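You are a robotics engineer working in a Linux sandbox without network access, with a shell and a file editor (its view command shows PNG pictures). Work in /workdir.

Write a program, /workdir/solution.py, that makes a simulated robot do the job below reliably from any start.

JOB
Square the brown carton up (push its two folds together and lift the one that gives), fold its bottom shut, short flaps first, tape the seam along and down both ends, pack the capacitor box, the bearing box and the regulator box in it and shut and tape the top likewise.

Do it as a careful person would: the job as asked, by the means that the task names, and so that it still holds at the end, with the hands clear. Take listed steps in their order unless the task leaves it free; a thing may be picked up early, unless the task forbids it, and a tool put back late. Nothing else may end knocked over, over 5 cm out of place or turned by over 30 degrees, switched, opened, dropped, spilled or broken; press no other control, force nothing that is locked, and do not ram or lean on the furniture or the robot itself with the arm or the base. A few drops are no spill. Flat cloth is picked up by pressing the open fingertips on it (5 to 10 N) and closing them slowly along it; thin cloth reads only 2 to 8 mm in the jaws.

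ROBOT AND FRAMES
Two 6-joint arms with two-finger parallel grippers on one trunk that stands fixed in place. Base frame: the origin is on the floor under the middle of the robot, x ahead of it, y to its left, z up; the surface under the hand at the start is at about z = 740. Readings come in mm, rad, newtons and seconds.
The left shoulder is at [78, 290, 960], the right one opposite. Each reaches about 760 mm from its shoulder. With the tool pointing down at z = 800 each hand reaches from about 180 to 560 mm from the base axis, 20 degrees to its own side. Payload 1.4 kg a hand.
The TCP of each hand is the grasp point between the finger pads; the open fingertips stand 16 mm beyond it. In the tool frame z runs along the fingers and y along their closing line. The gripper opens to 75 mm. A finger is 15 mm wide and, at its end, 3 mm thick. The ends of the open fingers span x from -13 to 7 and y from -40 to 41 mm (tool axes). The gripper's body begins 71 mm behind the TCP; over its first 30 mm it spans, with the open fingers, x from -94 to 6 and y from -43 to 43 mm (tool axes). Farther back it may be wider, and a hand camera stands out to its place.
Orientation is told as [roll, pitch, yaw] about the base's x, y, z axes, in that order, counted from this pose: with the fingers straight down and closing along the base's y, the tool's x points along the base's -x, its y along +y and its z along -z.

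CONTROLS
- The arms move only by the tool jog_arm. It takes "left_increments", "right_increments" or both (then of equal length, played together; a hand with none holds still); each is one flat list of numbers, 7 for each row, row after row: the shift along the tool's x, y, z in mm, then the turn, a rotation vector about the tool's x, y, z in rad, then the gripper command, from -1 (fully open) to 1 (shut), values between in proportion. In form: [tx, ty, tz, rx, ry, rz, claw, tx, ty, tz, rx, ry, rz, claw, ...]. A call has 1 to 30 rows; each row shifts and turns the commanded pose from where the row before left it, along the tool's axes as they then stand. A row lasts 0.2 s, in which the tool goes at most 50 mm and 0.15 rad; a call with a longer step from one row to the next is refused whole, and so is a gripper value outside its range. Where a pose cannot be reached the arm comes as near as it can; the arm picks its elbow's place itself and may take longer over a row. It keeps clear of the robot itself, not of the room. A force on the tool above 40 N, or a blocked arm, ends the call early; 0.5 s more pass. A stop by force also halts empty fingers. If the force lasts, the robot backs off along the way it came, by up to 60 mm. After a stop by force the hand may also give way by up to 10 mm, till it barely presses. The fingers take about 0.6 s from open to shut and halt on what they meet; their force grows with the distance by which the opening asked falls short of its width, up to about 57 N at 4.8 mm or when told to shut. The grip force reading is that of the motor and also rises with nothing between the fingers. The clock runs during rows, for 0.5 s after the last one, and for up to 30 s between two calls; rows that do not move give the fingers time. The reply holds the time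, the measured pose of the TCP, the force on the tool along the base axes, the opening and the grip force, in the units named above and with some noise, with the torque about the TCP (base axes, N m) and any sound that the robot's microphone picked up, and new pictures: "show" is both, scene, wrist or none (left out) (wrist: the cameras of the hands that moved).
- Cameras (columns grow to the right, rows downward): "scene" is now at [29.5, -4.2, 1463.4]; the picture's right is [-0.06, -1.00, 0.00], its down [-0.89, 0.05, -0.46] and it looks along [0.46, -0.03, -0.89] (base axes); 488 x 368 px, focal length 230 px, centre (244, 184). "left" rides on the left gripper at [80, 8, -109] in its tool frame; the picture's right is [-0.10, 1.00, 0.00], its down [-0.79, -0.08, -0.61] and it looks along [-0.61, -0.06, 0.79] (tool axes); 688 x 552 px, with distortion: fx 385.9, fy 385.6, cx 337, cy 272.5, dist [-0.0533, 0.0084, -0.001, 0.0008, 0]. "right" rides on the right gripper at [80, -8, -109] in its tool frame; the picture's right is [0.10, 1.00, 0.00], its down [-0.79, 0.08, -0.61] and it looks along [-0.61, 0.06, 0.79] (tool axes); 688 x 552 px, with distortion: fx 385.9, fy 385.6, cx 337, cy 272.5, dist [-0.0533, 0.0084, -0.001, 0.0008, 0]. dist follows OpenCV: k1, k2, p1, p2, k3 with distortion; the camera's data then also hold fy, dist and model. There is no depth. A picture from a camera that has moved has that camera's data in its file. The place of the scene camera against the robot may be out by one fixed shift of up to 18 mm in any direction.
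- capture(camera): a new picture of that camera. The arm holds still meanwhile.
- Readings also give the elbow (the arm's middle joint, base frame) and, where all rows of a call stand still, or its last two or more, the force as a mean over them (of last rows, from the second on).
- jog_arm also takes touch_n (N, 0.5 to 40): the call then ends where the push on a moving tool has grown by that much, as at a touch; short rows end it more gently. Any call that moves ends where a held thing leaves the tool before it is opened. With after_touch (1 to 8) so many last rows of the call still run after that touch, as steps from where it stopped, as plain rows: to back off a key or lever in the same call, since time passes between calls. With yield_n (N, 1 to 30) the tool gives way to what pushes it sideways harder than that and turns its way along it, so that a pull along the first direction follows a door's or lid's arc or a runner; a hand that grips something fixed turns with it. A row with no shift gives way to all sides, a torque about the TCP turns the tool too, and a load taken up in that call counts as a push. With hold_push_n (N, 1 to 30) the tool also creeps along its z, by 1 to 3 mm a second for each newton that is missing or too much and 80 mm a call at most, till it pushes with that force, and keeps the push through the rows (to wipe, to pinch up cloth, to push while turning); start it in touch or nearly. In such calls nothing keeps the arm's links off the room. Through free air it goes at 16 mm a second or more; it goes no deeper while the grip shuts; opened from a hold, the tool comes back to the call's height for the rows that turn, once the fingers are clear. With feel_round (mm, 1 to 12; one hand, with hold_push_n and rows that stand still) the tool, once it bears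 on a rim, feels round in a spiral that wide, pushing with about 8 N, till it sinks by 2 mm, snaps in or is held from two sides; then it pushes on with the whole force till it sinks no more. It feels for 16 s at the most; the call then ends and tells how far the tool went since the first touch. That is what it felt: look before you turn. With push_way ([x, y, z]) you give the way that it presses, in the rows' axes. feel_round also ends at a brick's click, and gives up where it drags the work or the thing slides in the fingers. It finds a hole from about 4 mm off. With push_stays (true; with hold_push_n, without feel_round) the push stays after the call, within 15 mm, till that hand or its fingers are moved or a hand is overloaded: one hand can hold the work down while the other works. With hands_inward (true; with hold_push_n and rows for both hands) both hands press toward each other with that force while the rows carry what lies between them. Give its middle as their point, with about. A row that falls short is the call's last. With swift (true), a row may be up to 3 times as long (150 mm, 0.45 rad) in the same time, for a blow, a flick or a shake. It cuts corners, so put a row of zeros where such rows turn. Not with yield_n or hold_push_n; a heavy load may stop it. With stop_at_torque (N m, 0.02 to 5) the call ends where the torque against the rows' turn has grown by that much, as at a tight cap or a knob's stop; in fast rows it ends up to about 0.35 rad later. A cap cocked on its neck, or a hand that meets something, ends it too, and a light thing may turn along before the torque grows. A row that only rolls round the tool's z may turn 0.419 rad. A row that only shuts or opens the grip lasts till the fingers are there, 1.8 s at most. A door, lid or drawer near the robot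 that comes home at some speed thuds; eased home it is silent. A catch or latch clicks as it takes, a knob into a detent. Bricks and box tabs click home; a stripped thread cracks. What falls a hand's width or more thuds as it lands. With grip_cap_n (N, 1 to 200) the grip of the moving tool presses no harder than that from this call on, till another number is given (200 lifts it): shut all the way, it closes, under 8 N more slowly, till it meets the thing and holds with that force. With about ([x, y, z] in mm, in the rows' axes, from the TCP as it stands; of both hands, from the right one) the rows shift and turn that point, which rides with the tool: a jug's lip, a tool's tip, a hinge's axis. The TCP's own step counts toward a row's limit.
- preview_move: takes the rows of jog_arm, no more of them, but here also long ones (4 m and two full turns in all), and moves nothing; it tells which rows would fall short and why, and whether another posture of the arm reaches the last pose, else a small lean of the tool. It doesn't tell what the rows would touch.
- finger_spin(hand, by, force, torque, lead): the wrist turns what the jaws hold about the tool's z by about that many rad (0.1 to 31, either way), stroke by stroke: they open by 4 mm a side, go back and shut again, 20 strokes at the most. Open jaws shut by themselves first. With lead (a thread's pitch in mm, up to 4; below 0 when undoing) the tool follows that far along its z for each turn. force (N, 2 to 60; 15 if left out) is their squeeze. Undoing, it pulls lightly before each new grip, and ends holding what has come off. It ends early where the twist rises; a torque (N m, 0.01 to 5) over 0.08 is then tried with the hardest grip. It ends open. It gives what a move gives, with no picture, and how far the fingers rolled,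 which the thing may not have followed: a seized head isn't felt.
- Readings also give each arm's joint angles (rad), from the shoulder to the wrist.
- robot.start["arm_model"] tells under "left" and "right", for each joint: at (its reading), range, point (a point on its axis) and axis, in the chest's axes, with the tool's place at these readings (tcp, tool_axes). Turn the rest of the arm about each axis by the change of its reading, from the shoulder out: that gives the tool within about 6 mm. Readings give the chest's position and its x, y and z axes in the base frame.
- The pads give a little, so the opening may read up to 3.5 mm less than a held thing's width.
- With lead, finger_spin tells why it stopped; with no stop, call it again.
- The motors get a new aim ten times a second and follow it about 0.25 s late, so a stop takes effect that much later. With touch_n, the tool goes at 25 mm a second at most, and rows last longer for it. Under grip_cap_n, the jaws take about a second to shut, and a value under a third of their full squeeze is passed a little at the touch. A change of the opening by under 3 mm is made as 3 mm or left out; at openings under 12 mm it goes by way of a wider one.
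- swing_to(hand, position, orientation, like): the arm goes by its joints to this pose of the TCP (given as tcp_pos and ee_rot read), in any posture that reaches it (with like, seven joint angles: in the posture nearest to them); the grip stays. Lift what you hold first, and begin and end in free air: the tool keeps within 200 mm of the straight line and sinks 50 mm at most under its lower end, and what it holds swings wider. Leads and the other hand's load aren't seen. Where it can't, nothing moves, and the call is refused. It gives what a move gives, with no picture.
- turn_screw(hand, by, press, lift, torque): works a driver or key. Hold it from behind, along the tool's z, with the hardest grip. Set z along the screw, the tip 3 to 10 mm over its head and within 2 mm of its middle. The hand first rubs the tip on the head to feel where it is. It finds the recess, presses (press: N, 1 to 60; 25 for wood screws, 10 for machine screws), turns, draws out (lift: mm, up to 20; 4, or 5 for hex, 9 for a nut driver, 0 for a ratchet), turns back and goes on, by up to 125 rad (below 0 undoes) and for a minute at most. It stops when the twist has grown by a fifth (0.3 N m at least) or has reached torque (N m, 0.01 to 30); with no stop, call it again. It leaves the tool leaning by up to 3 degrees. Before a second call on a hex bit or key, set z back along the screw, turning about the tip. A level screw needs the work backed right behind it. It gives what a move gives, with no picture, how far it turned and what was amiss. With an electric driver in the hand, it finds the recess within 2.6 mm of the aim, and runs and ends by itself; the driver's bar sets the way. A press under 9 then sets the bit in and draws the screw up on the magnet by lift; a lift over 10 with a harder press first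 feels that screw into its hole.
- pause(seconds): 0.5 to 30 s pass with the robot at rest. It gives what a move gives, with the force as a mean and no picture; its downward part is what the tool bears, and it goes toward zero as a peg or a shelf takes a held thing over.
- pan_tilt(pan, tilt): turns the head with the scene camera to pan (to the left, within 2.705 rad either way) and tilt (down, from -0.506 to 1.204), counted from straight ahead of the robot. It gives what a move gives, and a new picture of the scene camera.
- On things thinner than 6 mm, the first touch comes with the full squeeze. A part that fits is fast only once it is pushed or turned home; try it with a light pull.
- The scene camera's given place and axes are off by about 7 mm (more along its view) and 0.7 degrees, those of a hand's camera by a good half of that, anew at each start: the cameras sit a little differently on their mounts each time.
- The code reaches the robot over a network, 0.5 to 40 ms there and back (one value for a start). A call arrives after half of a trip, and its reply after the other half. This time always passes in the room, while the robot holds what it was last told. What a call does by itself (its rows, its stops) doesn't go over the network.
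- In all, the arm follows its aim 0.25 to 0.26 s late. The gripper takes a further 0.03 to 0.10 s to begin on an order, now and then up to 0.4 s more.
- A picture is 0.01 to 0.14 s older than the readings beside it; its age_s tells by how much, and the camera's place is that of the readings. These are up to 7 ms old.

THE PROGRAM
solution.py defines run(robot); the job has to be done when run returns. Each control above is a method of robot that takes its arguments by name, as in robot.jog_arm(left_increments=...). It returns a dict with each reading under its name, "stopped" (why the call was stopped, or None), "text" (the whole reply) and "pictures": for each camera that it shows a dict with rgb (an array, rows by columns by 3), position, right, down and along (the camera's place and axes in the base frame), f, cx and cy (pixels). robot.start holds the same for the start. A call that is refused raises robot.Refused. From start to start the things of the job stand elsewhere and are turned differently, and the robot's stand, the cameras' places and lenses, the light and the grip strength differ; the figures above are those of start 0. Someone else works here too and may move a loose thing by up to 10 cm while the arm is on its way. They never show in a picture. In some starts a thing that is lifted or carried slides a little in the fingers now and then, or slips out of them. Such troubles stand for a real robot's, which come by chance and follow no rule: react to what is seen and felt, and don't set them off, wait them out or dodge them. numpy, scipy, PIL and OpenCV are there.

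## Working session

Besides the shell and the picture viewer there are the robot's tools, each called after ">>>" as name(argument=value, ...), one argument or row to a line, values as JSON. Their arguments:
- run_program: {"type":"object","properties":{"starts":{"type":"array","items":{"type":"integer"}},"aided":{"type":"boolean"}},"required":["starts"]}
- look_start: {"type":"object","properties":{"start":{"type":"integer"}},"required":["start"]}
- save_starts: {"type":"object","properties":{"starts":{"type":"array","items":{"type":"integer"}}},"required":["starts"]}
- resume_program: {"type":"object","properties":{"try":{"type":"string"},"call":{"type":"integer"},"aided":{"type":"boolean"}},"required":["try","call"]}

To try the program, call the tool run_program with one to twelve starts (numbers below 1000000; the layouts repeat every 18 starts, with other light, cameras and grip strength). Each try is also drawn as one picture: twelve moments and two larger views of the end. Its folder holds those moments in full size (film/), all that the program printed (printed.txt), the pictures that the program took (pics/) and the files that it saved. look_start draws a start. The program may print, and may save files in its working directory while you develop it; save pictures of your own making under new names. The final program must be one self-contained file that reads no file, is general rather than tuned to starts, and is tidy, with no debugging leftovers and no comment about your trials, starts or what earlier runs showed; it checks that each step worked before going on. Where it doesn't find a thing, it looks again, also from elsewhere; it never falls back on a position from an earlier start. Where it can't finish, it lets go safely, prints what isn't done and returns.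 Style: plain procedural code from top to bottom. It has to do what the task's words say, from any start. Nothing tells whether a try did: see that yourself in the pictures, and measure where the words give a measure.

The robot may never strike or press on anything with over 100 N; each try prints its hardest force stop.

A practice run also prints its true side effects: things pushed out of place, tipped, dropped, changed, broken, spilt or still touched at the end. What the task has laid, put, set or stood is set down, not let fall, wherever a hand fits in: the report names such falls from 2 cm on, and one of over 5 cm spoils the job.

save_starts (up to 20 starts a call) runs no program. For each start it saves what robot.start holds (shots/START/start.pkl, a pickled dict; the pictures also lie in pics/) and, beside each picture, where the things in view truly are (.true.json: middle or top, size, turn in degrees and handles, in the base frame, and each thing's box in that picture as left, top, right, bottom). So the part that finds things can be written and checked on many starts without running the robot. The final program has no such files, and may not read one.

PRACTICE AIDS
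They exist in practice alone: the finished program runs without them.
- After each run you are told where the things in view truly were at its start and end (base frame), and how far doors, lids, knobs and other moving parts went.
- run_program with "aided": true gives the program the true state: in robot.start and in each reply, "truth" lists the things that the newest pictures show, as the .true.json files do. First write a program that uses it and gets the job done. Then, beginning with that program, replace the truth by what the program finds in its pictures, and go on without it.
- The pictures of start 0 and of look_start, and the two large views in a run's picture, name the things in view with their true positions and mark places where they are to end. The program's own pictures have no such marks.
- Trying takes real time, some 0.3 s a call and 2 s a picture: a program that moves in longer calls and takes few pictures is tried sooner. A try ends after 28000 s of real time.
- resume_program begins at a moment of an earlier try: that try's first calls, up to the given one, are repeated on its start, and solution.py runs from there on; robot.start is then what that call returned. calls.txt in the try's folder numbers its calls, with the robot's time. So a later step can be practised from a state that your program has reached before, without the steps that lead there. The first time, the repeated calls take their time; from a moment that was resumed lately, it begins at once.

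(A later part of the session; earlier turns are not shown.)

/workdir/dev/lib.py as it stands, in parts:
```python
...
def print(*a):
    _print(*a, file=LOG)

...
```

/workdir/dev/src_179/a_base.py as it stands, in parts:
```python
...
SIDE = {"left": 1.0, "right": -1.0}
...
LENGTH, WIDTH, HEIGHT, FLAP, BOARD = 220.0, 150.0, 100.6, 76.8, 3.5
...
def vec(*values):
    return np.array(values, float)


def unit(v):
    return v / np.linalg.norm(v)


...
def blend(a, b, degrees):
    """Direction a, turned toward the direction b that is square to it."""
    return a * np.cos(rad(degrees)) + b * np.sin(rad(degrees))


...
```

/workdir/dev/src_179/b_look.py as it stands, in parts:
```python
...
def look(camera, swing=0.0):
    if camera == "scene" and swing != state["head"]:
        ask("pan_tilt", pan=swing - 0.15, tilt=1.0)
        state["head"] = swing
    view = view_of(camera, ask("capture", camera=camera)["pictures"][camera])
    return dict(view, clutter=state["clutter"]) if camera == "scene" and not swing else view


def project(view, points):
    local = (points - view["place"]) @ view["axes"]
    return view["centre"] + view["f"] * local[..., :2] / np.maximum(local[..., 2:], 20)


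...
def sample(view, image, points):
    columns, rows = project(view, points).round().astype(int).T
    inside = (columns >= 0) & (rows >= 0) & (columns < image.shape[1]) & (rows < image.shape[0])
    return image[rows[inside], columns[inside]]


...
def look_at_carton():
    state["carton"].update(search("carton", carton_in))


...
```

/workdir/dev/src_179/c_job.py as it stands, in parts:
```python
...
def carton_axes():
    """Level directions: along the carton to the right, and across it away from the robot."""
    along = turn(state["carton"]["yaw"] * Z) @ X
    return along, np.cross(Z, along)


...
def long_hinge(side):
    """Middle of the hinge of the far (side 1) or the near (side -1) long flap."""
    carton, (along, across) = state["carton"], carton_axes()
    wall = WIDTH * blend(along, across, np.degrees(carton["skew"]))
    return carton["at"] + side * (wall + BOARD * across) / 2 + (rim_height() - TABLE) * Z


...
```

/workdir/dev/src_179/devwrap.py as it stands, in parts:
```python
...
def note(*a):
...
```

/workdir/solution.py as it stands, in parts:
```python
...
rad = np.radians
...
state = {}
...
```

```bash
cd /workdir; sed -n 801,1080p src/c_job.py; cat src/d_run.py; cat src/mkfinal; cat src/vt.py
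```

```text
            break
    require(roller_at()[0] < 100, "a long flap stands up")
    require("rip" in first + heard, "the tape did not take")
    level = roller_at()[2]
    for place in (99, 86):
        heard += roll((place, level + 2, -3, 0, 0), (place, level - 3, -3, 0, 6))
    level = roller_at()[2]
    heard += roll((70, level, -1, -1, 7))
    require(roller_at()[0] < 95, "the roller caught on the carton's edge")
    heard += roll((50, level, 0, -1, 8), (35, level, 0, -1, 10))
    state["carton"]["flaps"].update(SHUT)
    return heard


def hold_down(place, offset):
    """Sets the shut left fingers on the carton, at a place along the seam and an offset beyond it."""
    along, across = carton_axes()
    hold = (seam_top() + place * along + offset * across,
            axes(blend(blend(along, -across, 47), -Z, 25), -Z) @ turn(rad(-70) * Z))
    now = pose_of("left")
    move({"left": [now, shifted(now, 30 * Z - 20 * along)]})
    move({"left": route("left", shifted(hold, 25 * Z))}, opening=0)
    move({"left": [hold, loaded("left", hold, -13 * Z)]}, step=15)


def finish_tape():
    """Rolls on along the seam, leans the blade clear, feels for the near edge and rolls down the wall."""
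    level, heard = roller_at()[2] + 3, ""
    for place, lean, pull in ((0, 4, -1), (-30, 9, -1), (-52, 14, -0.5), (-58, 28, 0), (-63, 41, 0), (-68, 54, 0)):
        heard += roll((place, level, lean, pull, 7))
    sight_roller()

    # The gun veers away from the robot at the wall. After a run that left a gap, the allowance for that is varied.
    state["carton"]["at"] = state["carton"]["at"] - (5, 13, -3)[state["faulty runs"] % 3] * carton_axes()[1]
    levels = [roller_at()[2]]
    for place in np.arange(roller_at()[0] - 8, -170, -8):
        heard += roll((place, levels[0], 54, 0, 7))
        if roller_at()[2] < levels[0] - 11:
            break
        levels.append(roller_at()[2])
    require(-178 < roller_at()[0] < -98, "the near end wall was missed")
    return heard + roll_down_wall(roller_at()[0] + 1, np.median(levels[-3:]))


def roll_down_wall(beside, level):
    heard = roll((beside, level - 16, 57, 0, 0), (beside, level - 31, 60, 0, 0))
    hold_down(-40, 12)

    # A roller that comes in too high lodges on the wall's top edge. It then backs off and comes in lower.
    steering = state["steering"]
    for depth in (31, 39, 47):
        heard += roll((roller_at()[0] + 2, level - depth, 60, 3, 0))
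        landed = roller_at()[2] < level - 21
        if landed:
            break
        state["steering"] = steering
        heard += roll((roller_at()[0] - 12, level - depth - 8, 60, 0, 0))
    require(landed, "the roller does not come down the near end wall")
    for depth in (33, 44):
        heard += roll((roller_at()[0] + 2, level - depth, 60, 7, 0))
    roll((roller_at()[0] + 2, level - 58, 60, 7, 0))
    return heard


def cut_tape():
    """Tips the blade against the wall."""
    wall, _, height = roller_at()
    cut = any("snap" in roll((wall, height - (60 - lean) / 3, lean, 4, 0)) for lean in (44, 36, 28, 20, 12))
    roll((wall - 35, -45, 25, 0, 0), (wall - 35, 50, 25, 0, 0))
    return cut


def tape_shown():
    """The share of the seam and of the near end's upper part on which the head camera sees tape."""
    view, (along, across), top = look("scene"), carton_axes(), seam_top()
    line = vec(*[top + place * along for place in range(-100, 101, 20)],
               *[top - (LENGTH / 2 + BOARD) * along - depth * Z for depth in (15, 30)])
    tape, card = (sample(view, view["hsv"][..., 1], line - offset * across) for offset in (0, 50))
    note("tape", (100 * (tape - card)).round())
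    return np.mean(tape - card > 0.1)


def withdraw_gun():
    (along, _), top = carton_axes(), seam_top()
    if roller_at()[1] > -100:
        over = gun_aim(top + max(roller_at()[0], 0) * along + 60 * Z, along, 10)
        move({"right": [over, gun_waiting(top[2] + 60 - TABLE)]})
    move({"right": [gun_waiting()]})
    restore_aim("right")


def tape_seam():
    """Holds the long flaps shut and runs the tape up the far end, along the seam and down the near end."""
    look_at_carton()
    if not carton_near(TAPE_SITE, 10):
        step_aside("left")
        rest_gun()
        slide_carton(TAPE_SITE)
    if gun_has_slid():
        rest_gun()
    take_gun()
    press_flaps()
    heard = start_tape()
    hold_down(-65, 55)
    heard += finish_tape()
    cut = cut_tape()
    withdraw_gun()
    now = pose_of("left")
    move({"left": [now, shifted(now, 50 * Z - 30 * carton_axes()[0])]})
    step_aside("left")
    look_at_carton()
    taped = tape_shown() == 1 and cut and "snap" not in heard
    state["faulty runs"] = 0 if taped else state["faulty runs"] + 1
    require(taped, "the tape does not run from end to end")


# ---------------------------------------------------------------- turning over and packing

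def lay_on_side():
    """Lifts the carton between two fingertips off its middle, so that it swings its opening toward the robot."""
    carton = state["carton"]
    look_at_carton()
    if tape_shown() > 0.5:
        lead_carton([(carton["at"] + reach * carton_axes()[1] + height * Z, carton["yaw"])
                     for reach, height in ((-40, 111), (-40, 190), (-5, 190), (0, 125))], 10, rad(14))
        note("turned")
        look_at_carton()
        require(tape_shown() < 0.5, "the carton did not turn over")
    carton.update(stance="lying", floor=True, flaps=dict.fromkeys(SHUT, 0.0))


def in_carton(aside, height, lengthwise=4):
    """The left hand in the open carton, with its fingers closing across it and its wrist leaning off the flaps."""
    along, across = carton_axes()
    tip = state["carton"]["at"] + lengthwise * along + aside * across + (2 * BOARD + height) * Z
    return leaned_into_reach("left", (tip, axes((lengthwise + 8) * along + max(aside, 0) * across - 180 * Z, -along)))


def enter_carton(level):
    over = in_carton(0, level + 200)
    move({"left": route("left", above("left", shifted(over, -175 * carton_axes()[0]), 5), over)})
    confirm_carton()
    move({"left": [in_carton(0, level + 165)]})
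    state["carton"]["at"] = state["carton"]["at"] + carton_offset("left", 250 * Z)[0] * (1, 1, 0)
    move({"left": [in_carton(0, level + 130), in_carton(0, level + 90)]}, step=20)


def leave_carton():
    move({"left": [in_carton(0, height) for height in (75, 130, 215)]}, step=25)
    step_aside("left")


def lower_hand(aside, level, lengthwise):
    """Lowers the left fingertips to a level over the carton's floor, and tells whether they got there."""
    start = in_carton(aside, level + 48, lengthwise)
    move({"left": [shifted(state["aim"]["left"], (start[0] - state["aim"]["left"][0]) * Z), start]}, step=20)
    settle("left", start)
    move({"left": [shifted(state["aim"]["left"], -50 * Z)]}, step=9)
    note("down", pose_of("left")[0] - in_carton(aside, level, lengthwise)[0])
    return pose_of("left")[0][2] < start[0][2] - 32


def push_to_wall(side, beside, lengthwise):
    """Goes down beside a box and opens the fingers, so that it slides up to its wall. They come up again open."""
    require(abs(beside) < 45 and any(lower_hand(beside + shift, 6, lengthwise) for shift in (-5, -12, 2, -19, 9)),
            "the fingers find no way down between the boxes")
    for opening, aside in ((20, -8), (38, 0), (56, 3)):
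        move({"left": [in_carton(side * aside, 8, lengthwise)]}, step=4, opening=opening)
    note("spread")
    move({"left": [in_carton(0, 70)]}, step=20, opening=50)


def make_room(width):
    """Pushes the packed boxes to their walls till so wide a strip of the floor is free. Returns its middle."""
    enter_carton(15)
    for name in 2 * state["packed"][::-1] + [None]:
        move({"left": [in_carton(0, 70)]}, step=20, opening=0)
        outlines, edges = sight_packed(state["packed"]), {-1: WIDTH / 2}
        edges.update({PACKING_SIDE[box]: min(PACKING_SIDE[box] * corners[:, 1]) for box, corners in outlines.items()})
        note("room", np.round(list(edges.values())), np.round([corners[:, 0].mean() for corners in outlines.values()]))
        if sum(edges.values()) > width or not name:
            break

        # The fingers widen to one side, so they bear on the box's middle when their tips are off it.
        side, lengthwise = PACKING_SIDE[name], np.clip(outlines[name][:, 0].mean() - 15, -8, 12)
        push_to_wall(side, side * (edges[side] - min(14, sum(edges.values()) / 2)), lengthwise)
    leave_carton()
    return state["carton"]["at"] + (edges[1] - edges[-1]) / 2 * carton_axes()[1]


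def pack_box(name):
    """Sets a box down on the carton's floor: toward the far or the near wall, or between the others."""
    look_at_carton()
    clear_work_place(10)
    if not carton_near(PACKING_SITE, 45):
        slide_carton(PACKING_SITE)
    carton, side = state["carton"], PACKING_SIDE[name]
    place = make_room(100 if side else 64) if state["packed"] else carton["at"] + 15 * side * carton_axes()[1]
    look_at_carton()
    take_box(name)
    level = state["box in hand"][2][2]
    enter_carton(level)
    aside = np.clip((place - carton["at"]) @ carton_axes()[1], -20, 20)
    require(any(lower_hand(aside + shift, level, 6) for shift in (0, 6, -6, 12, -12)),
            f"the {name} finds no room in the carton")
    release_box(18 if side else 9)
    move({"left": [shifted(state["aim"]["left"], 40 * Z), in_carton(0, 90)]}, step=15)
    sight_packed([name])
    state["packed"].append(name)
    leave_carton()


# ---------------------------------------------------------------- the job

def shutting(side):
    return [(f"fold the short flaps of the {side}", fold_short_flaps),
            (f"take the tape gun for the {side}", take_gun),
            (f"fold the far long flap of the {side}", crease_long_flap, "far"),
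            (f"fold the near long flap of the {side}", crease_long_flap, "near"),
            (f"tape the {side}", tape_seam),
            (f"lay the tape gun down after the {side}", rest_gun),
            (f"slide the carton back after the {side}", slide_carton, TURNING_SITE)]


STEPS = [("find the things", survey),
         ("clear the work place", clear_work_place),
         ("square the carton up", square_up),
         ("stand the carton bottom up", stand_up, "inverted", WORK_PLACE - 110 * Y, -np.pi / 2),
         *shutting("bottom"),
         ("lay the carton on its side", lay_on_side),
         ("stand the carton upright", stand_up, "upright", WORK_PLACE, PACK_YAW),
         *((f"pack the {name}", pack_box, name) for name in PACKING_SIDE),
         *shutting("top"),
         ("put the tape gun back", return_gun)]


def let_go():
    """Takes the load off the arms and draws them clear. A box is set down; the tape gun stays in the hand."""
    for hand, thing in (("right", "gun in hand"), ("left", "box in hand")):
        if gap_of(hand) < 1 or thing not in state:
            state.pop(thing, None)
            state["holding"].discard(hand)
    if "right" in state["holding"]:
        move({"right": [carrying_gun(shifted(pose_of("right"), height * Z)) for height in (0, 50)]})
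        withdraw_gun()
    free = {hand: pose_of(hand) for hand in ("right", "left") if hand not in state["holding"]}
    move(together(free))
    for hand, pose in free.items():
        grip(hand, min(75, gap_of(hand) + 12), grip_cap_n=200)
        back = shifted(pose, -30 * pose[1][:, 2])
        move({hand: [clear_above(hand, back if clearance(hand_spheres(hand, back, 75), *TRUNK) > 30 else pose, 50)]})
        grip(hand, 75)
        step_aside(hand)
    if "left" in state["holding"]:
        move({"left": [clear_above("left", pose_of("left"), 50)]})
        stock_box()
        step_aside("left")


def attempt(step, *arguments):
    """Tries a step up to seven times, and lets go before each new try."""
    for left in reversed(range(7)):
        try:
            return step(*arguments)
        except RuntimeError as trouble:  # noted
            note("!!", trouble, gap_of("left"), gap_of("right"))
            if not left:
                raise
            if step is not let_go:
                attempt(let_go)


def begin(robot):
    state.clear()
    state.update(robot=robot, reading={name: value for name, value in robot.start.items() if name != "pictures"})
    state.update(aim={hand: pose_of(hand) for hand in SIDE}, opening=dict.fromkeys(SIDE, 75.0))
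    state.update(holding=set(), astray=set(), head=None, mounts={}, white={}, clutter=False)
    state.update({"packed": [], "maybe fallen": set(), "seam correction": 0, "push correction": 0, "faulty runs": 0})
    state["bare table"] = vec(*itertools.product(range(280, 570, 10), range(-620, 330, 10), [TABLE]))
    state["carton"] = dict(stance="lying", yaw=-np.pi / 2, skew=rad(2), floor=False, flaps=dict.fromkeys(SHUT, 0.0))


def give_up():
    """Leaves the hands empty and clear, and the tape gun where it was found."""
    try:
        attempt(let_go)
        if "right" in state["holding"]:
            attempt(rest_gun)
        if "gun home" in state:
            attempt(return_gun)
    except RuntimeError as trouble:
        print(f"Not everything could be put away: {trouble}.")


def run(robot):
    begin(robot)
    for done, (_, step, *arguments) in enumerate(STEPS):
        try:
            attempt(step, *arguments)
        except RuntimeError as trouble:
            print(f"Stopped because {trouble}. Not done: {'; '.join(name for name, *_ in STEPS[done:])}.")
            give_up()
            return
    print("The carton is packed, shut and taped.")
#!/bin/bash
cd /workdir/src
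cat a_base.py b_look.py c_job.py d_run.py | grep -v '^ *note(' | sed 's/except RuntimeError as trouble:  # noted/except RuntimeError:/' > ../solution.py
python3 -m pyflakes ../solution.py 2>/dev/null; python3 -c "import ast;ast.parse(open('/workdir/solution.py').read())"; grep -n "note(\|truth\|DEV" ../solution.py; wc ../solution.py
import os; 
exec(open('/workdir/src/util.py').read()); DEV['quiet']=1
def pics(run,cams=('scene',)):
    W={}
    for k,kind,extra in states(run):
        if kind in('capture','pan_tilt'):
            for c,p in extra.items():
                if c in cams:
                    p=dict(p,rgb=cv2.imread(f'{rundir(run)}/c{k:04d}_{c}.png')[:,:,::-1].copy())
                    if int(str(run).split('.')[0])<73:
                        state['white']=W; state['mounts']=MOUNTS; state['handled']=set()
                        if 't' not in W:
                            state['bare table']=vec(*itertools.product(range(280, 570, 10), range(-620, 330, 10), [TABLE]))
                            if c=='scene': find_table(view_of(c,p)); W['t']=state['table']
                        state['table']=W.get('t')
                    if 'carton' in state:
                        state['carton'].setdefault('floor',state['carton'].get('taped',False))
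                        if state['carton']['stance']=='flat': state['carton']['stance']='lying'
                    yield k,c,p
MOUNTS={}
tiles=[]
def tile(view,shape,text='',size=320,pad=.15,colour=None):
    im=(cv2.cvtColor(view['hsv'],cv2.COLOR_HSV2BGR)*140).clip(0,255).astype(np.uint8)
    if colour: im=cv2.cvtColor((evidence(view,colour)*127+128).astype(np.uint8),cv2.COLOR_GRAY2BGR)
    P=[project(view,c) for _,c in shape]; A=np.vstack(P).clip(0,im.shape[1::-1]); m=(A.min(0)+A.max(0))/2; r=np.ptp(A,axis=0).max()*(.5+pad)+1; s=size/2/r
    im=cv2.warpAffine(im,np.array([[s,0,size/2-s*m[0]],[0,s,size/2-s*m[1]]]),(size,size),flags=cv2.INTER_CUBIC)
    for p in P: cv2.polylines(im,[cv2.convexHull((((p-m)*s+size/2)*16).clip(-1e6,1e6).astype(np.int32))],True,(0,255,0),1,cv2.LINE_AA,4)
    cv2.putText(im,text,(3,13),0,.45,(255,255,0),1); tiles.append(im)
def sheet(cols=5):
    T=tiles+[tiles[0]*0]*(-len(tiles)%cols); cv2.imwrite('/workdir/pics/s.png',np.vstack([np.hstack(T[i:i+cols]) for i in range(0,len(T),cols)]))
def mount_from_truth(run):
    MOUNTS.clear(); k,c,p=next(pics(run)); v=view_of(c,p); P=[];Q=[]
    for n in BOXES: t=DEV['all'][n]; P.append(vec(*t['centre'][:2],TABLE)); Q.append(project(v,box_in(v,n)[0]))
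    t=DEV['all'].get('red tape gun')
    if t and gun_in(v): P.append(vec(*t['centre'])); Q.append(project(v,gun_in(v)[0]))
    sp=vec([9],[.008])
    def mis(u):
        s,t=sp*u.reshape(2,3); return np.r_[(project(dict(v,place=v['place']+v['axes']@s,axes=v['axes']@turn(t)),vec(*P))-Q).ravel(),u]
    MOUNTS['scene']=sp*least_squares(mis,np.zeros(6)).x.reshape(2,3)
```

```bash
cd /workdir; cat > dev/flapest.py <<'EOF'
def short_flap_angle(view, name):
    """How far a short flap is folded, told by the steps in brightness along its far edge and its free edge."""
    along, across = carton_axes()
    slope = np.dstack(np.gradient(np.log(view["hsv"][..., 2] + 0.05))[::-1])

    def contrast(start, end):
        a, b = project(view, vec(start, end))
        steps = sample(view, slope, np.linspace(start, end, 30)) @ unit((b - a)[::-1] * (1, -1))
        return abs(np.sum(np.clip(steps, -0.06, 0.06)))

    def merit(angle, lengthwise, crosswise):
        shift = (lengthwise - SIDE[name] * LENGTH / 2) * along + crosswise * across
        near, far = (long_hinge(side) - 2 * side * across + shift for side in (-1, 1))
        reach = FLAP * blend(Z, SIDE[name] * along, angle)
        return contrast(far + reach / 4, far + reach) + contrast(far + reach, 0.3 * far + 0.7 * near + reach)

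    return max(itertools.product(range(30, 116, 5), (-2, 0, 2), (-2, 0, 2)), key=lambda numbers: merit(*numbers))[0]


def short_flap_in(view,name):
    a=short_flap_angle(view,name); along,across=carton_axes()
    foot = long_hinge(1) + (- SIDE[name] * LENGTH / 2) * along -2 * across
    return a, vec(foot,foot + FLAP * blend(Z, SIDE[name] * along, a))
EOF
ls -la /tmp/flaps.pkl; time python3 dev/flapfit.py 2>&1 | grep -v "v carton"
```

```text
-rw-r--r-- 1 agent agent 223839659 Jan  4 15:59 /tmp/flaps.pkl
left inverted 124 err [-3.  3.  5. 10. 15. 19. 21.] est where believed>=83 [ 50.  90.  95.  95. 105. 115.] believed<83 
left upright 75 err [-3. -2. -1.  4.  6. 10. 10.] est where believed>=83 [ 85.  85.  85.  90.  95. 105.] believed<83 [85. 85. 85. 85. 85.]
right inverted 217 err [-3. -3. -0.  2.  5. 27. 29.] est where believed>=83 [ 85.  85.  90.  90.  95. 115.] believed<83 [ 30.  80.  90. 100. 110.]
right upright 148 err  est where believed>=83 [ 85.  90.  96. 100. 105. 110.] believed<83 [105. 105. 105. 105. 105.]
[('left', 53, 88, 50), ('right', 90, 88, 90), ('left', 53, 88, 50), ('right', 90, 88, 90)]
unfolded (array([ 35,  80,  85,  90,  95, 100, 105]), array([ 1,  2,  8, 24,  6,  1,  2]))
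real	0m18.677s
user	0m18.345s
sys	0m0.406s
```

```bash
cd /workdir; sed -i 's/range(30, 116, 5)/range(0, 116, 5)/' dev/flapest.py; python3 dev/flapfit.py 2>&1 | grep -v "v carton"; sed -i 's/range(0, 116, 5)/range(30, 116, 5)/' dev/flapest.py;  python3 dev/flapfit.py 2>&1 >/dev/null
```

```text
left inverted 124 err [-3.  3.  5. 10. 15. 19. 21.] est where believed>=83 [ 50.  90.  95.  95. 105. 115.] believed<83 
left upright 75 err [-3. -2. -1.  4.  6. 10. 10.] est where believed>=83 [ 85.  85.  85.  90.  95. 105.] believed<83 [85. 85. 85. 85. 85.]
right inverted 217 err [-3. -3. -0.  2.  4.  7.  8.] est where believed>=83 [ 10.  85.  90.  90.  95. 115.] believed<83 [ 10.  80.  90. 100. 110.]
right upright 148 err  est where believed>=83 [ 85.  90.  96. 100. 105. 110.] believed<83 [105. 105. 105. 105. 105.]
[('left', 53, 88, 50), ('right', 90, 88, 90), ('left', 53, 88, 50), ('right', 90, 88, 90)]
unfolded (array([0, 5]), array([42,  2]))
```

View /workdir/pics/s.png

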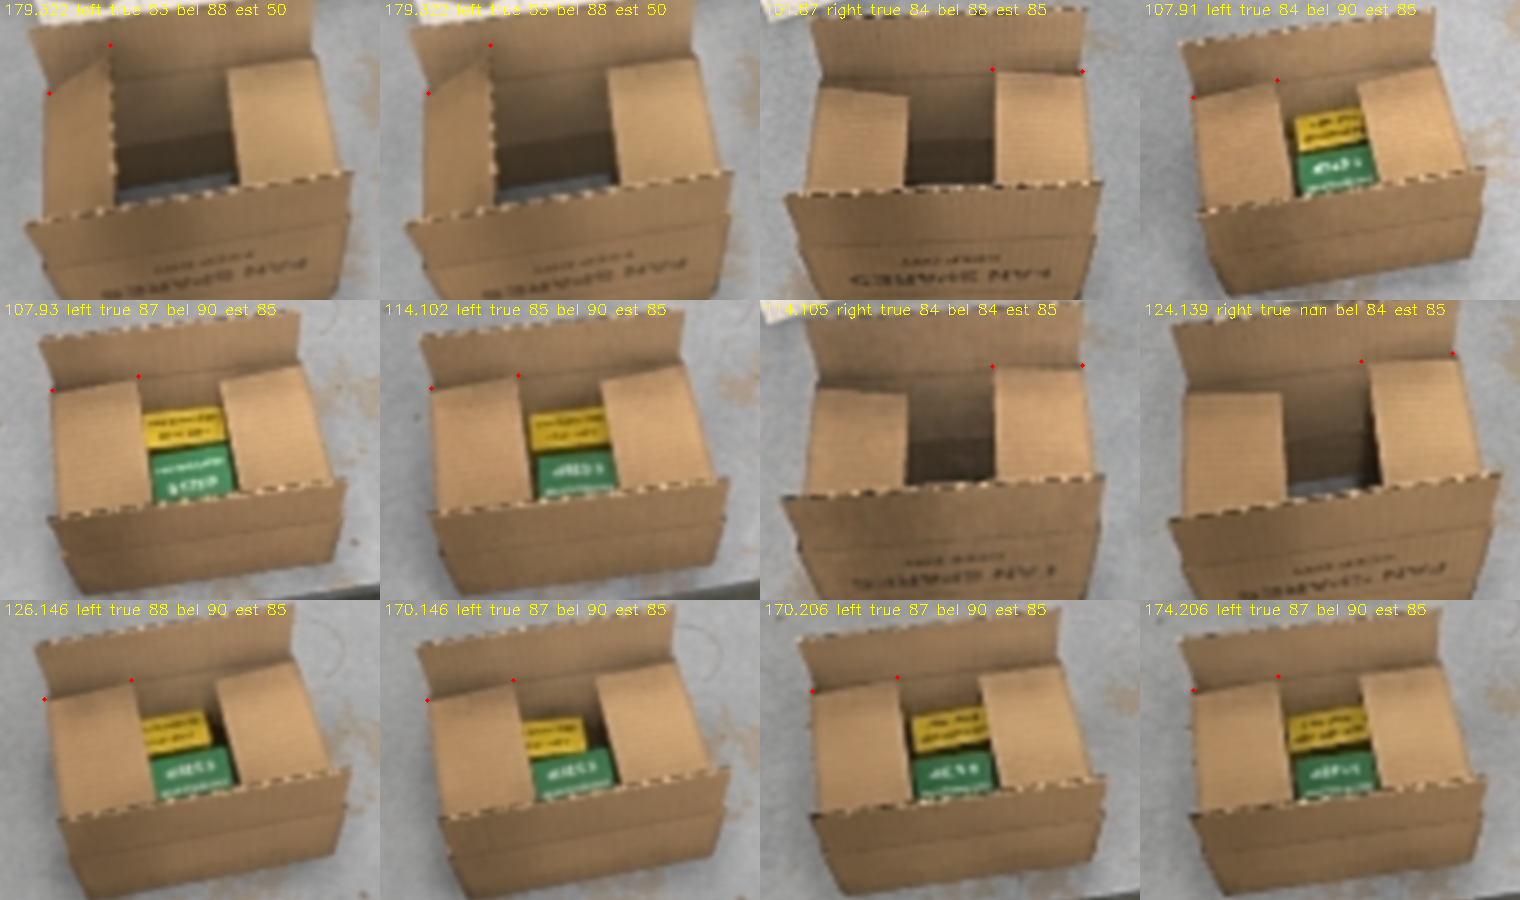

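```bash
cd /workdir; sed -i 's/range(30, 116, 5)/range(0, 116, 5)/' dev/flapest.py; cat >> dev/flapfit.py <<'EOF'
print([(r[0]['name'],r[0]['k'],r[1],round(r[2],0),round(r[3]),r[4],round(np.degrees(r[0]['carton']['skew']))) for r in R if r[4]<85])
EOF
python3 dev/flapfit.py 2>&1 | grep -v "v carton" | tail -1
```

```text
[('101.86', 162, 'right', nan, 81, 80, 87), ('107.94', 133, 'right', nan, 81, 80, 87), ('107.96', 235, 'right', 6.0, 61, 10, 84), ('107.96', 301, 'right', 8.0, 62, 10, 84), ('107.96', 435, 'right', 8.0, 63, 15, 86), ('107.96', 532, 'right', 8.0, 64, 15, 87), ('109.96', 862, 'right', nan, 88, 10, 82), ('114.102', 141, 'right', nan, 76, 80, 87), ('114.109', 137, 'right', nan, 80, 80, 88), ('118.116', 169, 'right', nan, 82, 80, 87), ('118.122', 166, 'right', nan, 80, 80, 87), ('124.127', 139, 'right', nan, 80, 80, 87), ('124.138', 184, 'right', nan, 79, 80, 88), ('124.140', 144, 'right', nan, 79, 80, 87), ('170.127', 137, 'right', nan, 79, 80, 87), ('170.285', 130, 'right', 83.0, 80, 80, 87), ('179.322', 200, 'left', 53, 88, 50, 87), ('179.322', 220, 'left', 53, 88, 50, 88)]
```

```bash
cd /workdir/src; ./sub b_look.py <<'EOF'
def locate_boxes():
===>
def short_flap_angle(view, name):
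    """How far a short flap is folded, told by the steps in brightness at its far edge and its free edge."""
    along, across = carton_axes()
    slope = np.dstack(np.gradient(np.log(view["hsv"][..., 2] + 0.05))[::-1])

    def contrast(start, end):
        a, b = project(view, vec(start, end))
        steps = sample(view, slope, np.linspace(start, end, 30)) @ unit((b - a)[::-1] * (1, -1))
        return abs(np.sum(np.clip(steps, -0.06, 0.06)))

    def merit(angle, lengthwise, crosswise):
        shift = (lengthwise - SIDE[name] * LENGTH / 2) * along + crosswise * across
        near, far = (long_hinge(side) - 2 * side * across + shift for side in (-1, 1))
        reach = FLAP * blend(Z, SIDE[name] * along, angle)
        return contrast(far + reach / 4, far + reach) + contrast(far + reach, 0.3 * far + 0.7 * near + reach)

    return max(itertools.product(range(0, 116, 5), (-2, 0, 2), (-2, 0, 2)), key=lambda numbers: merit(*numbers))[0]


def locate_boxes():
EOF
./sub c_job.py <<'EOF'
            look_at_carton()
            if abs(state["carton"]["skew"] - np.pi / 2) > rad(13):
===>
            look_at_carton()
            view = look("scene")
            flaps.update({name: min(flaps[name], short_flap_angle(view, name)) for name in SIDE})
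            note("flaps", flaps)
            if abs(state["carton"]["skew"] - np.pi / 2) > rad(13):
EOF
cat mk; NODRY=1 ./mk 5; grep -n "short_flap_angle" ../solution.py; cd ..; python3 - <<'EOF'
import cv2,glob
f=glob.glob('/workdir/runs/109*96/c0862_scene.png'); print(f)
if f:
    im=cv2.imread(f[0]); cv2.imwrite('/workdir/pics/s.png',cv2.resize(im[90:290,110:370],None,fx=3,fy=3,interpolation=cv2.INTER_CUBIC))
EOF
```

```text
#!/bin/bash
# ./mk [count] [run call]...
cd /workdir/src
C=${1:-99}; shift; R=""
while [ -n "$1" ]; do n=${1/./_start}; R="$R('$n',$2),"; shift 2; done
(cat a_base.py b_look.py c_job.py devwrap.py $EXTRA; echo "RESUME=[$R]; COUNT=$C") > ../solution.py
[ -z "$NODRY" ] && python3 dry.py $V
736:def short_flap_angle(view, name):
1222:            flaps.update({name: min(flaps[name], short_flap_angle(view, name)) for name in SIDE})
['/workdir/runs/109_start96/c0862_scene.png']
```

View /workdir/pics/s.png

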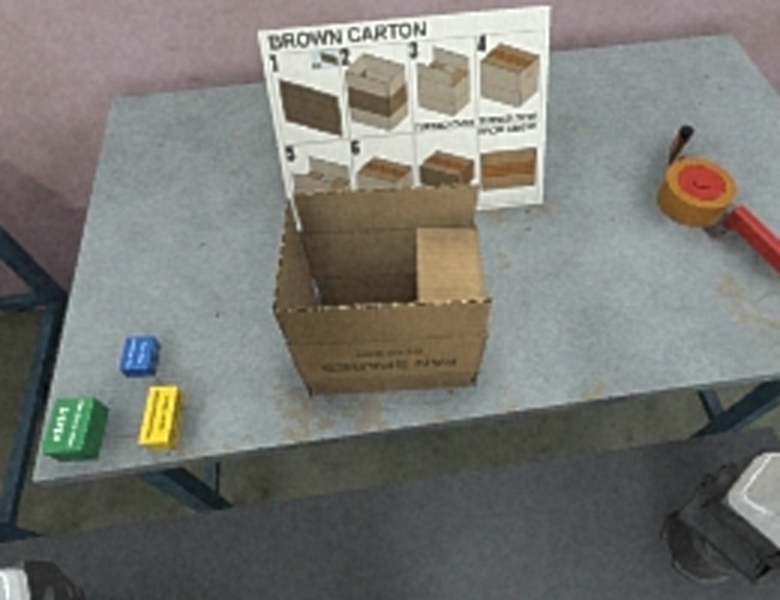

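```bash
cd /workdir/src; sed -i 's/itertools.product(range(0, 116, 5)/itertools.product(range(30, 116, 5)/' b_look.py ../dev/flapest.py; NODRY=1 ./mk 5; grep -n "range(30, 116" ../solution.py
```

```text
752:    return max(itertools.product(range(30, 116, 5), (-2, 0, 2), (-2, 0, 2)), key=lambda numbers: merit(*numbers))[0]
```

>>> run_program(
  starts=[322],
  aided=true,
)

```text
start 322: the program ran to its end; ended at 253 s after 196 calls; force stops 0; side effects: none; picture: runs/180_start322/film.png
truly, at the start (base frame, mm): brown carton middle [375.0, -67.0, 742.0], turned -87.0 degrees; capacitor box middle [365.0, 196.0, 758.0], turned -130.0 degrees; brown carton inside top [330.0, -69.0, 818.0], turned -87.0 degrees; bearing box middle [471.0, 190.0, 754.0], turned 100.0 degrees; regulator box middle [423.0, 92.0, 762.0], turned 172.0 degrees; brown carton front bottom flap middle [286.0, -72.0, 742.0], turned to 0.0 degrees (shut 90.0, open 0.0); brown carton left bottom flap middle [288.0, -36.0, 748.0], turned to 0.0 degrees (shut 90.0, open 0.0); brown carton left wall middle [373.0, -32.0, 748.0], turned to 2.0 degrees (shut 90.0, open 0.0); brown carton back bottom flap middle [293.0, -221.0, 751.0], turned to 0.0 degrees (shut 90.0, open 0.0); brown carton back wall middle [382.0, -217.0, 751.0], turned to 178.0 degrees (shut 90.0, open 0.0); brown carton front top flap middle [463.0, -63.0, 742.0], turned to 0.0 degrees (shut 90.0, open 0.0); brown carton left top flap middle [458.0, -28.0, 748.0], turned to 0.0 degrees (shut 90.0, open 0.0); brown carton back top flap middle [471.0, -213.0, 751.0], turned to 0.0 degrees (shut 90.0, open 0.0); red tape gun middle [374.0, -470.0, 769.0], turned 10.0 degrees; carton leaflet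 middle [748.0, -53.0, 873.0], turned -87.0 degrees
truly, at the end (base frame, mm): brown carton middle [298.0, -15.0, 866.0], turned -89.0 degrees; capacitor box middle [282.0, 280.0, 758.0], turned 178.0 degrees; brown carton inside top [375.0, -14.0, 911.0], turned -89.0 degrees; bearing box middle [281.0, 396.0, 754.0], turned 177.0 degrees; regulator box middle [383.0, 324.0, 762.0], turned 179.0 degrees; red tape gun middle [374.0, -470.0, 769.0], turned 10.0 degrees; brown carton left wall middle [374.0, 95.0, 866.0], turned to 87.4 degrees (shut 90.0, open 0.0); brown carton left bottom flap middle [372.0, 57.0, 912.0], turned to 92.6 degrees (shut 90.0, open 0.0); brown carton left top flap middle [374.0, 94.0, 782.0], turned to 1.0 degrees (shut 90.0, open 0.0); brown carton front bottom flap middle [298.0, -15.0, 955.0], turned to -1.4 degrees (shut 90.0, open 0.0); brown carton back bottom flap middle [452.0, -19.0, 955.0], turned to -0.5 degrees (shut 90.0, open 0.0)
truly, parts that move: brown carton front bottom flap turns from 90 (shut) to 0 (open) degrees: 0 at the start, -11.8 to 1.2 on the way, -1.4 at the end; brown carton left bottom flap turns from 90 (shut) to 0 (open) degrees: 0 at the start, 0 to 167.5 on the way, 92.6 at the end; brown carton left wall turns from 90 (shut) to 0 (open) degrees: 2 at the start, 2 to 135 on the way, 87.4 at the end; brown carton back bottom flap turns from 90 (shut) to 0 (open) degrees: 0 at the start, -4.1 to 5.5 on the way, -0.5 at the end; brown carton back wall turns from 90 (shut) to 0 (open) degrees: 178 at the start, 45 to 178 on the way, 92.6 at the end; brown carton front top flap turns from 90 (shut) to 0 (open) degrees: 0 at the start, -3.6 to 2.5 on the way, 0.3 at the end; brown carton left top flap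 turns from 90 (shut) to 0 (open) degrees: 0 at the start, 0 to 4.2 on the way, 1 at the end; brown carton back top flap turns from 90 (shut) to 0 (open) degrees: 0 at the start, -1.4 to 3.6 on the way, 1.4 at the end
```

```bash
cd /workdir; grep -n "folded\|flaps\|F \|edge\|offset carton\|!!" runs/180_start322/log.txt | cut -c1-200 | tail -60
```

```text
12:  75 == fold the short flaps of the bottom t=113 real=94 | w=72  [ 362. -128.  866.] yaw -92
14:  84 offset carton right [-8.  2. -2.] [-2. -1.  7.] 0.71 [360. -47.]
15:  86 edge 10 | w=76 bf=-4 [362. -41. 873.] yaw -92 tilt [  0. -85.   4.]
16:  96 folded right 34 5 | w=96 bf=-12 br=20 tb=4 tf=-4 [382.   0. 866.] yaw -88
17:  103 flaps {'near': 0.0, 'far': 0.0, 'left': 0.0, 'right': 0.0} | w=80 br=7 [375. -27. 866.] yaw -89
18:  112 offset carton right [-11.  -0.  -2.] [-3. -0.  7.] 0.71 [364. -31.]
19:  114 edge 11 | w=80 bf=-4 br=7 [364. -31. 871.] yaw -91 tilt [  0. -86.   4.]
20:  131 folded right 176 5 | w=82 bf=-9 br=160 [363. -33. 868.] yaw -93
21:  138 flaps {'near': 0.0, 'far': 0.0, 'left': 0.0, 'right': 90} | w=87  [366. -24. 866.] yaw -92
22:  147 offset carton left [ -1.  -5. -11.] [ 2.  3. -5.] 0.73 [366. -17.]
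23:  160 folded left 180 5 | w=92 bf=-7 bl=164 br=91 [370. -11. 867.] yaw -90
24:  167 flaps {'near': 0.0, 'far': 0.0, 'left': 70, 'right': 90} | w=87 bl=69 [370. -15. 866.] yaw -90
25:  176 offset carton left [-7. -6. -5.] [ 3.  0. -9.] 0.78 [365. -18.]
26:  189 folded left 185 9 | w=92 bf=-6 bl=168 br=91 [363.  -9. 873.] yaw -88 tilt [ -0. -85.   5.]
27:  196 flaps {'near': 0.0, 'far': 0.0, 'left': 90, 'right': 90} | w=87 bl=93 [375. -17. 867.] yaw -89
```

```bash
cd /workdir/src; cat tr; ./tr 180.322 147-166 l | cut -c1-220; ./tr 180.322 186-195 l | cut -c1-220
```

```text
#!/usr/bin/env python3
exec(open('/workdir/src/util.py').read())
a,b=map(int,sys.argv[2].split('-'))
for k,kind,extra in states(sys.argv[1]):
    if a<=k<=b and kind=='jog_arm':
        out=[]
        for h in ({'l':'left','r':'right'}[c] for c in sys.argv[3]):
            p=pose_of(h)[0]; t=true_state(); rel=turn(-t['yaw']*Z)@(p-t['at']) if t else p
            out+=[h[0],p.round(),'rel',rel.round(),'F',np.round(state['reading'][h+'_ft_force']),'g',gap_of(h)]
        note(*out)
  148 l [348. 106. 970.] rel [-123.  -18.  230.] F [0. 1. 1.] g 44.9 | w=87 bf=-5 bl=2 br=101 [366. -16. 869.] yaw -90
  149 l [347.  87. 966.] rel [-104.  -18.  226.] F [-2.  5.  0.] g 44.9 | w=87 bf=-5 bl=19 br=101 [366. -17. 869.] yaw -90
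  150 l [347.  76. 964.] rel [-93. -18. 224.] F [ 1.  5. -1.] g 44.6 | w=87 bf=-5 bl=29 br=101 [366. -17. 869.] yaw -90
  151 l [347.  67. 958.] rel [-84. -19. 218.] F [-1.  6. -0.] g 44.6 | w=87 bf=-5 bl=39 br=101 [366. -17. 869.] yaw -90
  152 l [347.  58. 951.] rel [-75. -19. 211.] F [0. 6. 0.] g 44.9 | w=87 bf=-5 bl=49 br=101 [367. -17. 869.] yaw -90
  153 l [347.  46. 946.] rel [-63. -20. 206.] F [-2.  4.  1.] g 44.9 | w=87 bf=-5 bl=61 br=101 [367. -17. 869.] yaw -90 tilt [  0. -88.   2.]
  154 l [346.  35. 936.] rel [-53. -23. 196.] F [-1.  4.  2.] g 34.8 | w=87 bf=-6 bl=73 br=101 [368. -18. 868.] yaw -90
  155 l [345.  30. 920.] rel [-47. -25. 180.] F [-4.  5.  2.] g 22.8 | w=87 bf=-6 bl=86 br=95 [369. -17. 867.] yaw -90
  156 l [349.  26. 902.] rel [-43. -21. 162.] F [-2.  1.  2.] g 14.9 | w=87 bf=-7 bl=100 br=92 [370. -17. 867.] yaw -90
  157 l [358.  29. 882.] rel [-46. -13. 142.] F [-1. -0.  2.] g 14.9 | w=88 bf=-7 bl=115 br=92 [370. -17. 867.] yaw -90
  158 l [360.  44. 862.] rel [-57. -11. 122.] F [-1. -1.  1.] g 14.9 | w=91 bf=-7 bl=132 br=91 [370. -13. 867.] yaw -90
  159 l [361.  64. 848.] rel [-76. -10. 108.] F [-2.  1.  1.] g 14.9 | w=92 bf=-7 bl=150 br=91 [370. -12. 867.] yaw -90
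  160 l [361.  82. 842.] rel [-93. -10. 102.] F [ 0. -2.  1.] g 14.9 | w=92 bf=-7 bl=164 br=91 [370. -11. 867.] yaw -90
  161 l [354.  92. 965.] rel [-108.  -15.  225.] F [ 0. -1. -1.] g 14.9 | w=87 bf=-7 bl=69 br=91 [369. -17. 867.] yaw -90
  162 l [354.  92. 965.] rel [-107.  -14.  225.] F [ 0. -0. -0.] g 14.9 | w=87 bf=-3 bl=69 br=91 [369. -15. 867.] yaw -90
  163 l [354.  92. 965.] rel [-107.  -16.  225.] F [ 1. -1. -0.] g 14.9 | w=87 bl=69 br=91 [370. -15. 866.] yaw -90
  164 l [354.  92. 965.] rel [-107.  -16.  225.] F [ 1. -1.  0.] g 14.9 | w=87 bl=69 br=91 [370. -15. 866.] yaw -90
  165 l [320. 391. 997.] rel [-406.  -49.  257.] F [ 1. -0. -1.] g 14.9 | w=87 bl=69 [370. -15. 866.] yaw -90
  186 l [361.  43. 867.] rel [-59.  -2. 127.] F [-4.  2.  0.] g 14.9 | w=89 bf=-5 bl=134 br=91 [365. -15. 873.] yaw -88 tilt [ -0. -85.   5.]
  187 l [362.  58. 857.] rel [-71.  -0. 117.] F [-2.  1. -0.] g 14.9 | w=90 bf=-6 bl=146 br=91 [364. -13. 873.] yaw -88 tilt [ -0. -85.   5.]
  188 l [362.  73. 851.] rel [-83.   1. 111.] F [-2.  1. -0.] g 14.9 | w=92 bf=-6 bl=156 br=91 [364. -10. 873.] yaw -88 tilt [ -0. -85.   5.]
  189 l [361.  89. 845.] rel [-98.   2. 105.] F [ 4. -5.  1.] g 14.6 | w=92 bf=-6 bl=168 br=91 [363.  -9. 873.] yaw -88 tilt [ -0. -85.   5.]
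  190 l [347.  93. 968.] rel [-110.  -13.  228.] F [-1. -0. -2.] g 14.9 | w=87 bf=-6 bl=93 br=91 [364. -16. 873.] yaw -88 tilt [ -0. -85.   5.]
  191 l [347.  93. 968.] rel [-111.  -21.  228.] F [ 0. -1. -2.] g 14.9 | w=87 bl=93 br=91 [371. -17. 870.] yaw -89 tilt [  0. -88.   2.]
  192 l [347.  93. 968.] rel [-111.  -26.  228.] F [-0. -1. -1.] g 14.9 | w=87 bl=93 br=91 [375. -17. 866.] yaw -89
  193 l [347.  93. 968.] rel [-111.  -26.  228.] F [ 0.  0. -1.] g 14.9 | w=87 bl=93 br=91 [375. -17. 866.] yaw -89
  194 l [320. 391. 996.] rel [-409.  -49.  256.] F [ 0. -1. -1.] g 14.9 | w=87 bl=93 [375. -17. 867.] yaw -89
```

```bash
cd /workdir/src; ./mkfinal; awk 'length>120' ../solution.py; cp ../solution.py ../dev/final_181.py; rm -rf ../dev/src_181; cp -r /workdir/src ../dev/src_181; diff ../dev/final_179.py ../solution.py
```

```text
 1876 11633 88116 ../solution.py
732a733,751
> def short_flap_angle(view, name):
>     """How far a short flap is folded, told by the steps in brightness at its far edge and its free edge."""
>     along, across = carton_axes()
>     slope = np.dstack(np.gradient(np.log(view["hsv"][..., 2] + 0.05))[::-1])
> 
>     def contrast(start, end):
>         a, b = project(view, vec(start, end))
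>         steps = sample(view, slope, np.linspace(start, end, 30)) @ unit((b - a)[::-1] * (1, -1))
>         return abs(np.sum(np.clip(steps, -0.06, 0.06)))
> 
>     def merit(angle, lengthwise, crosswise):
>         shift = (lengthwise - SIDE[name] * LENGTH / 2) * along + crosswise * across
>         near, far = (long_hinge(side) - 2 * side * across + shift for side in (-1, 1))
>         reach = FLAP * blend(Z, SIDE[name] * along, angle)
>         return contrast(far + reach / 4, far + reach) + contrast(far + reach, 0.3 * far + 0.7 * near + reach)
> 
>     return max(itertools.product(range(30, 116, 5), (-2, 0, 2), (-2, 0, 2)), key=lambda numbers: merit(*numbers))[0]
> 
> 
1191a1211,1212
>             view = look("scene")
>             flaps.update({name: min(flaps[name], short_flap_angle(view, name)) for name in SIDE})
```

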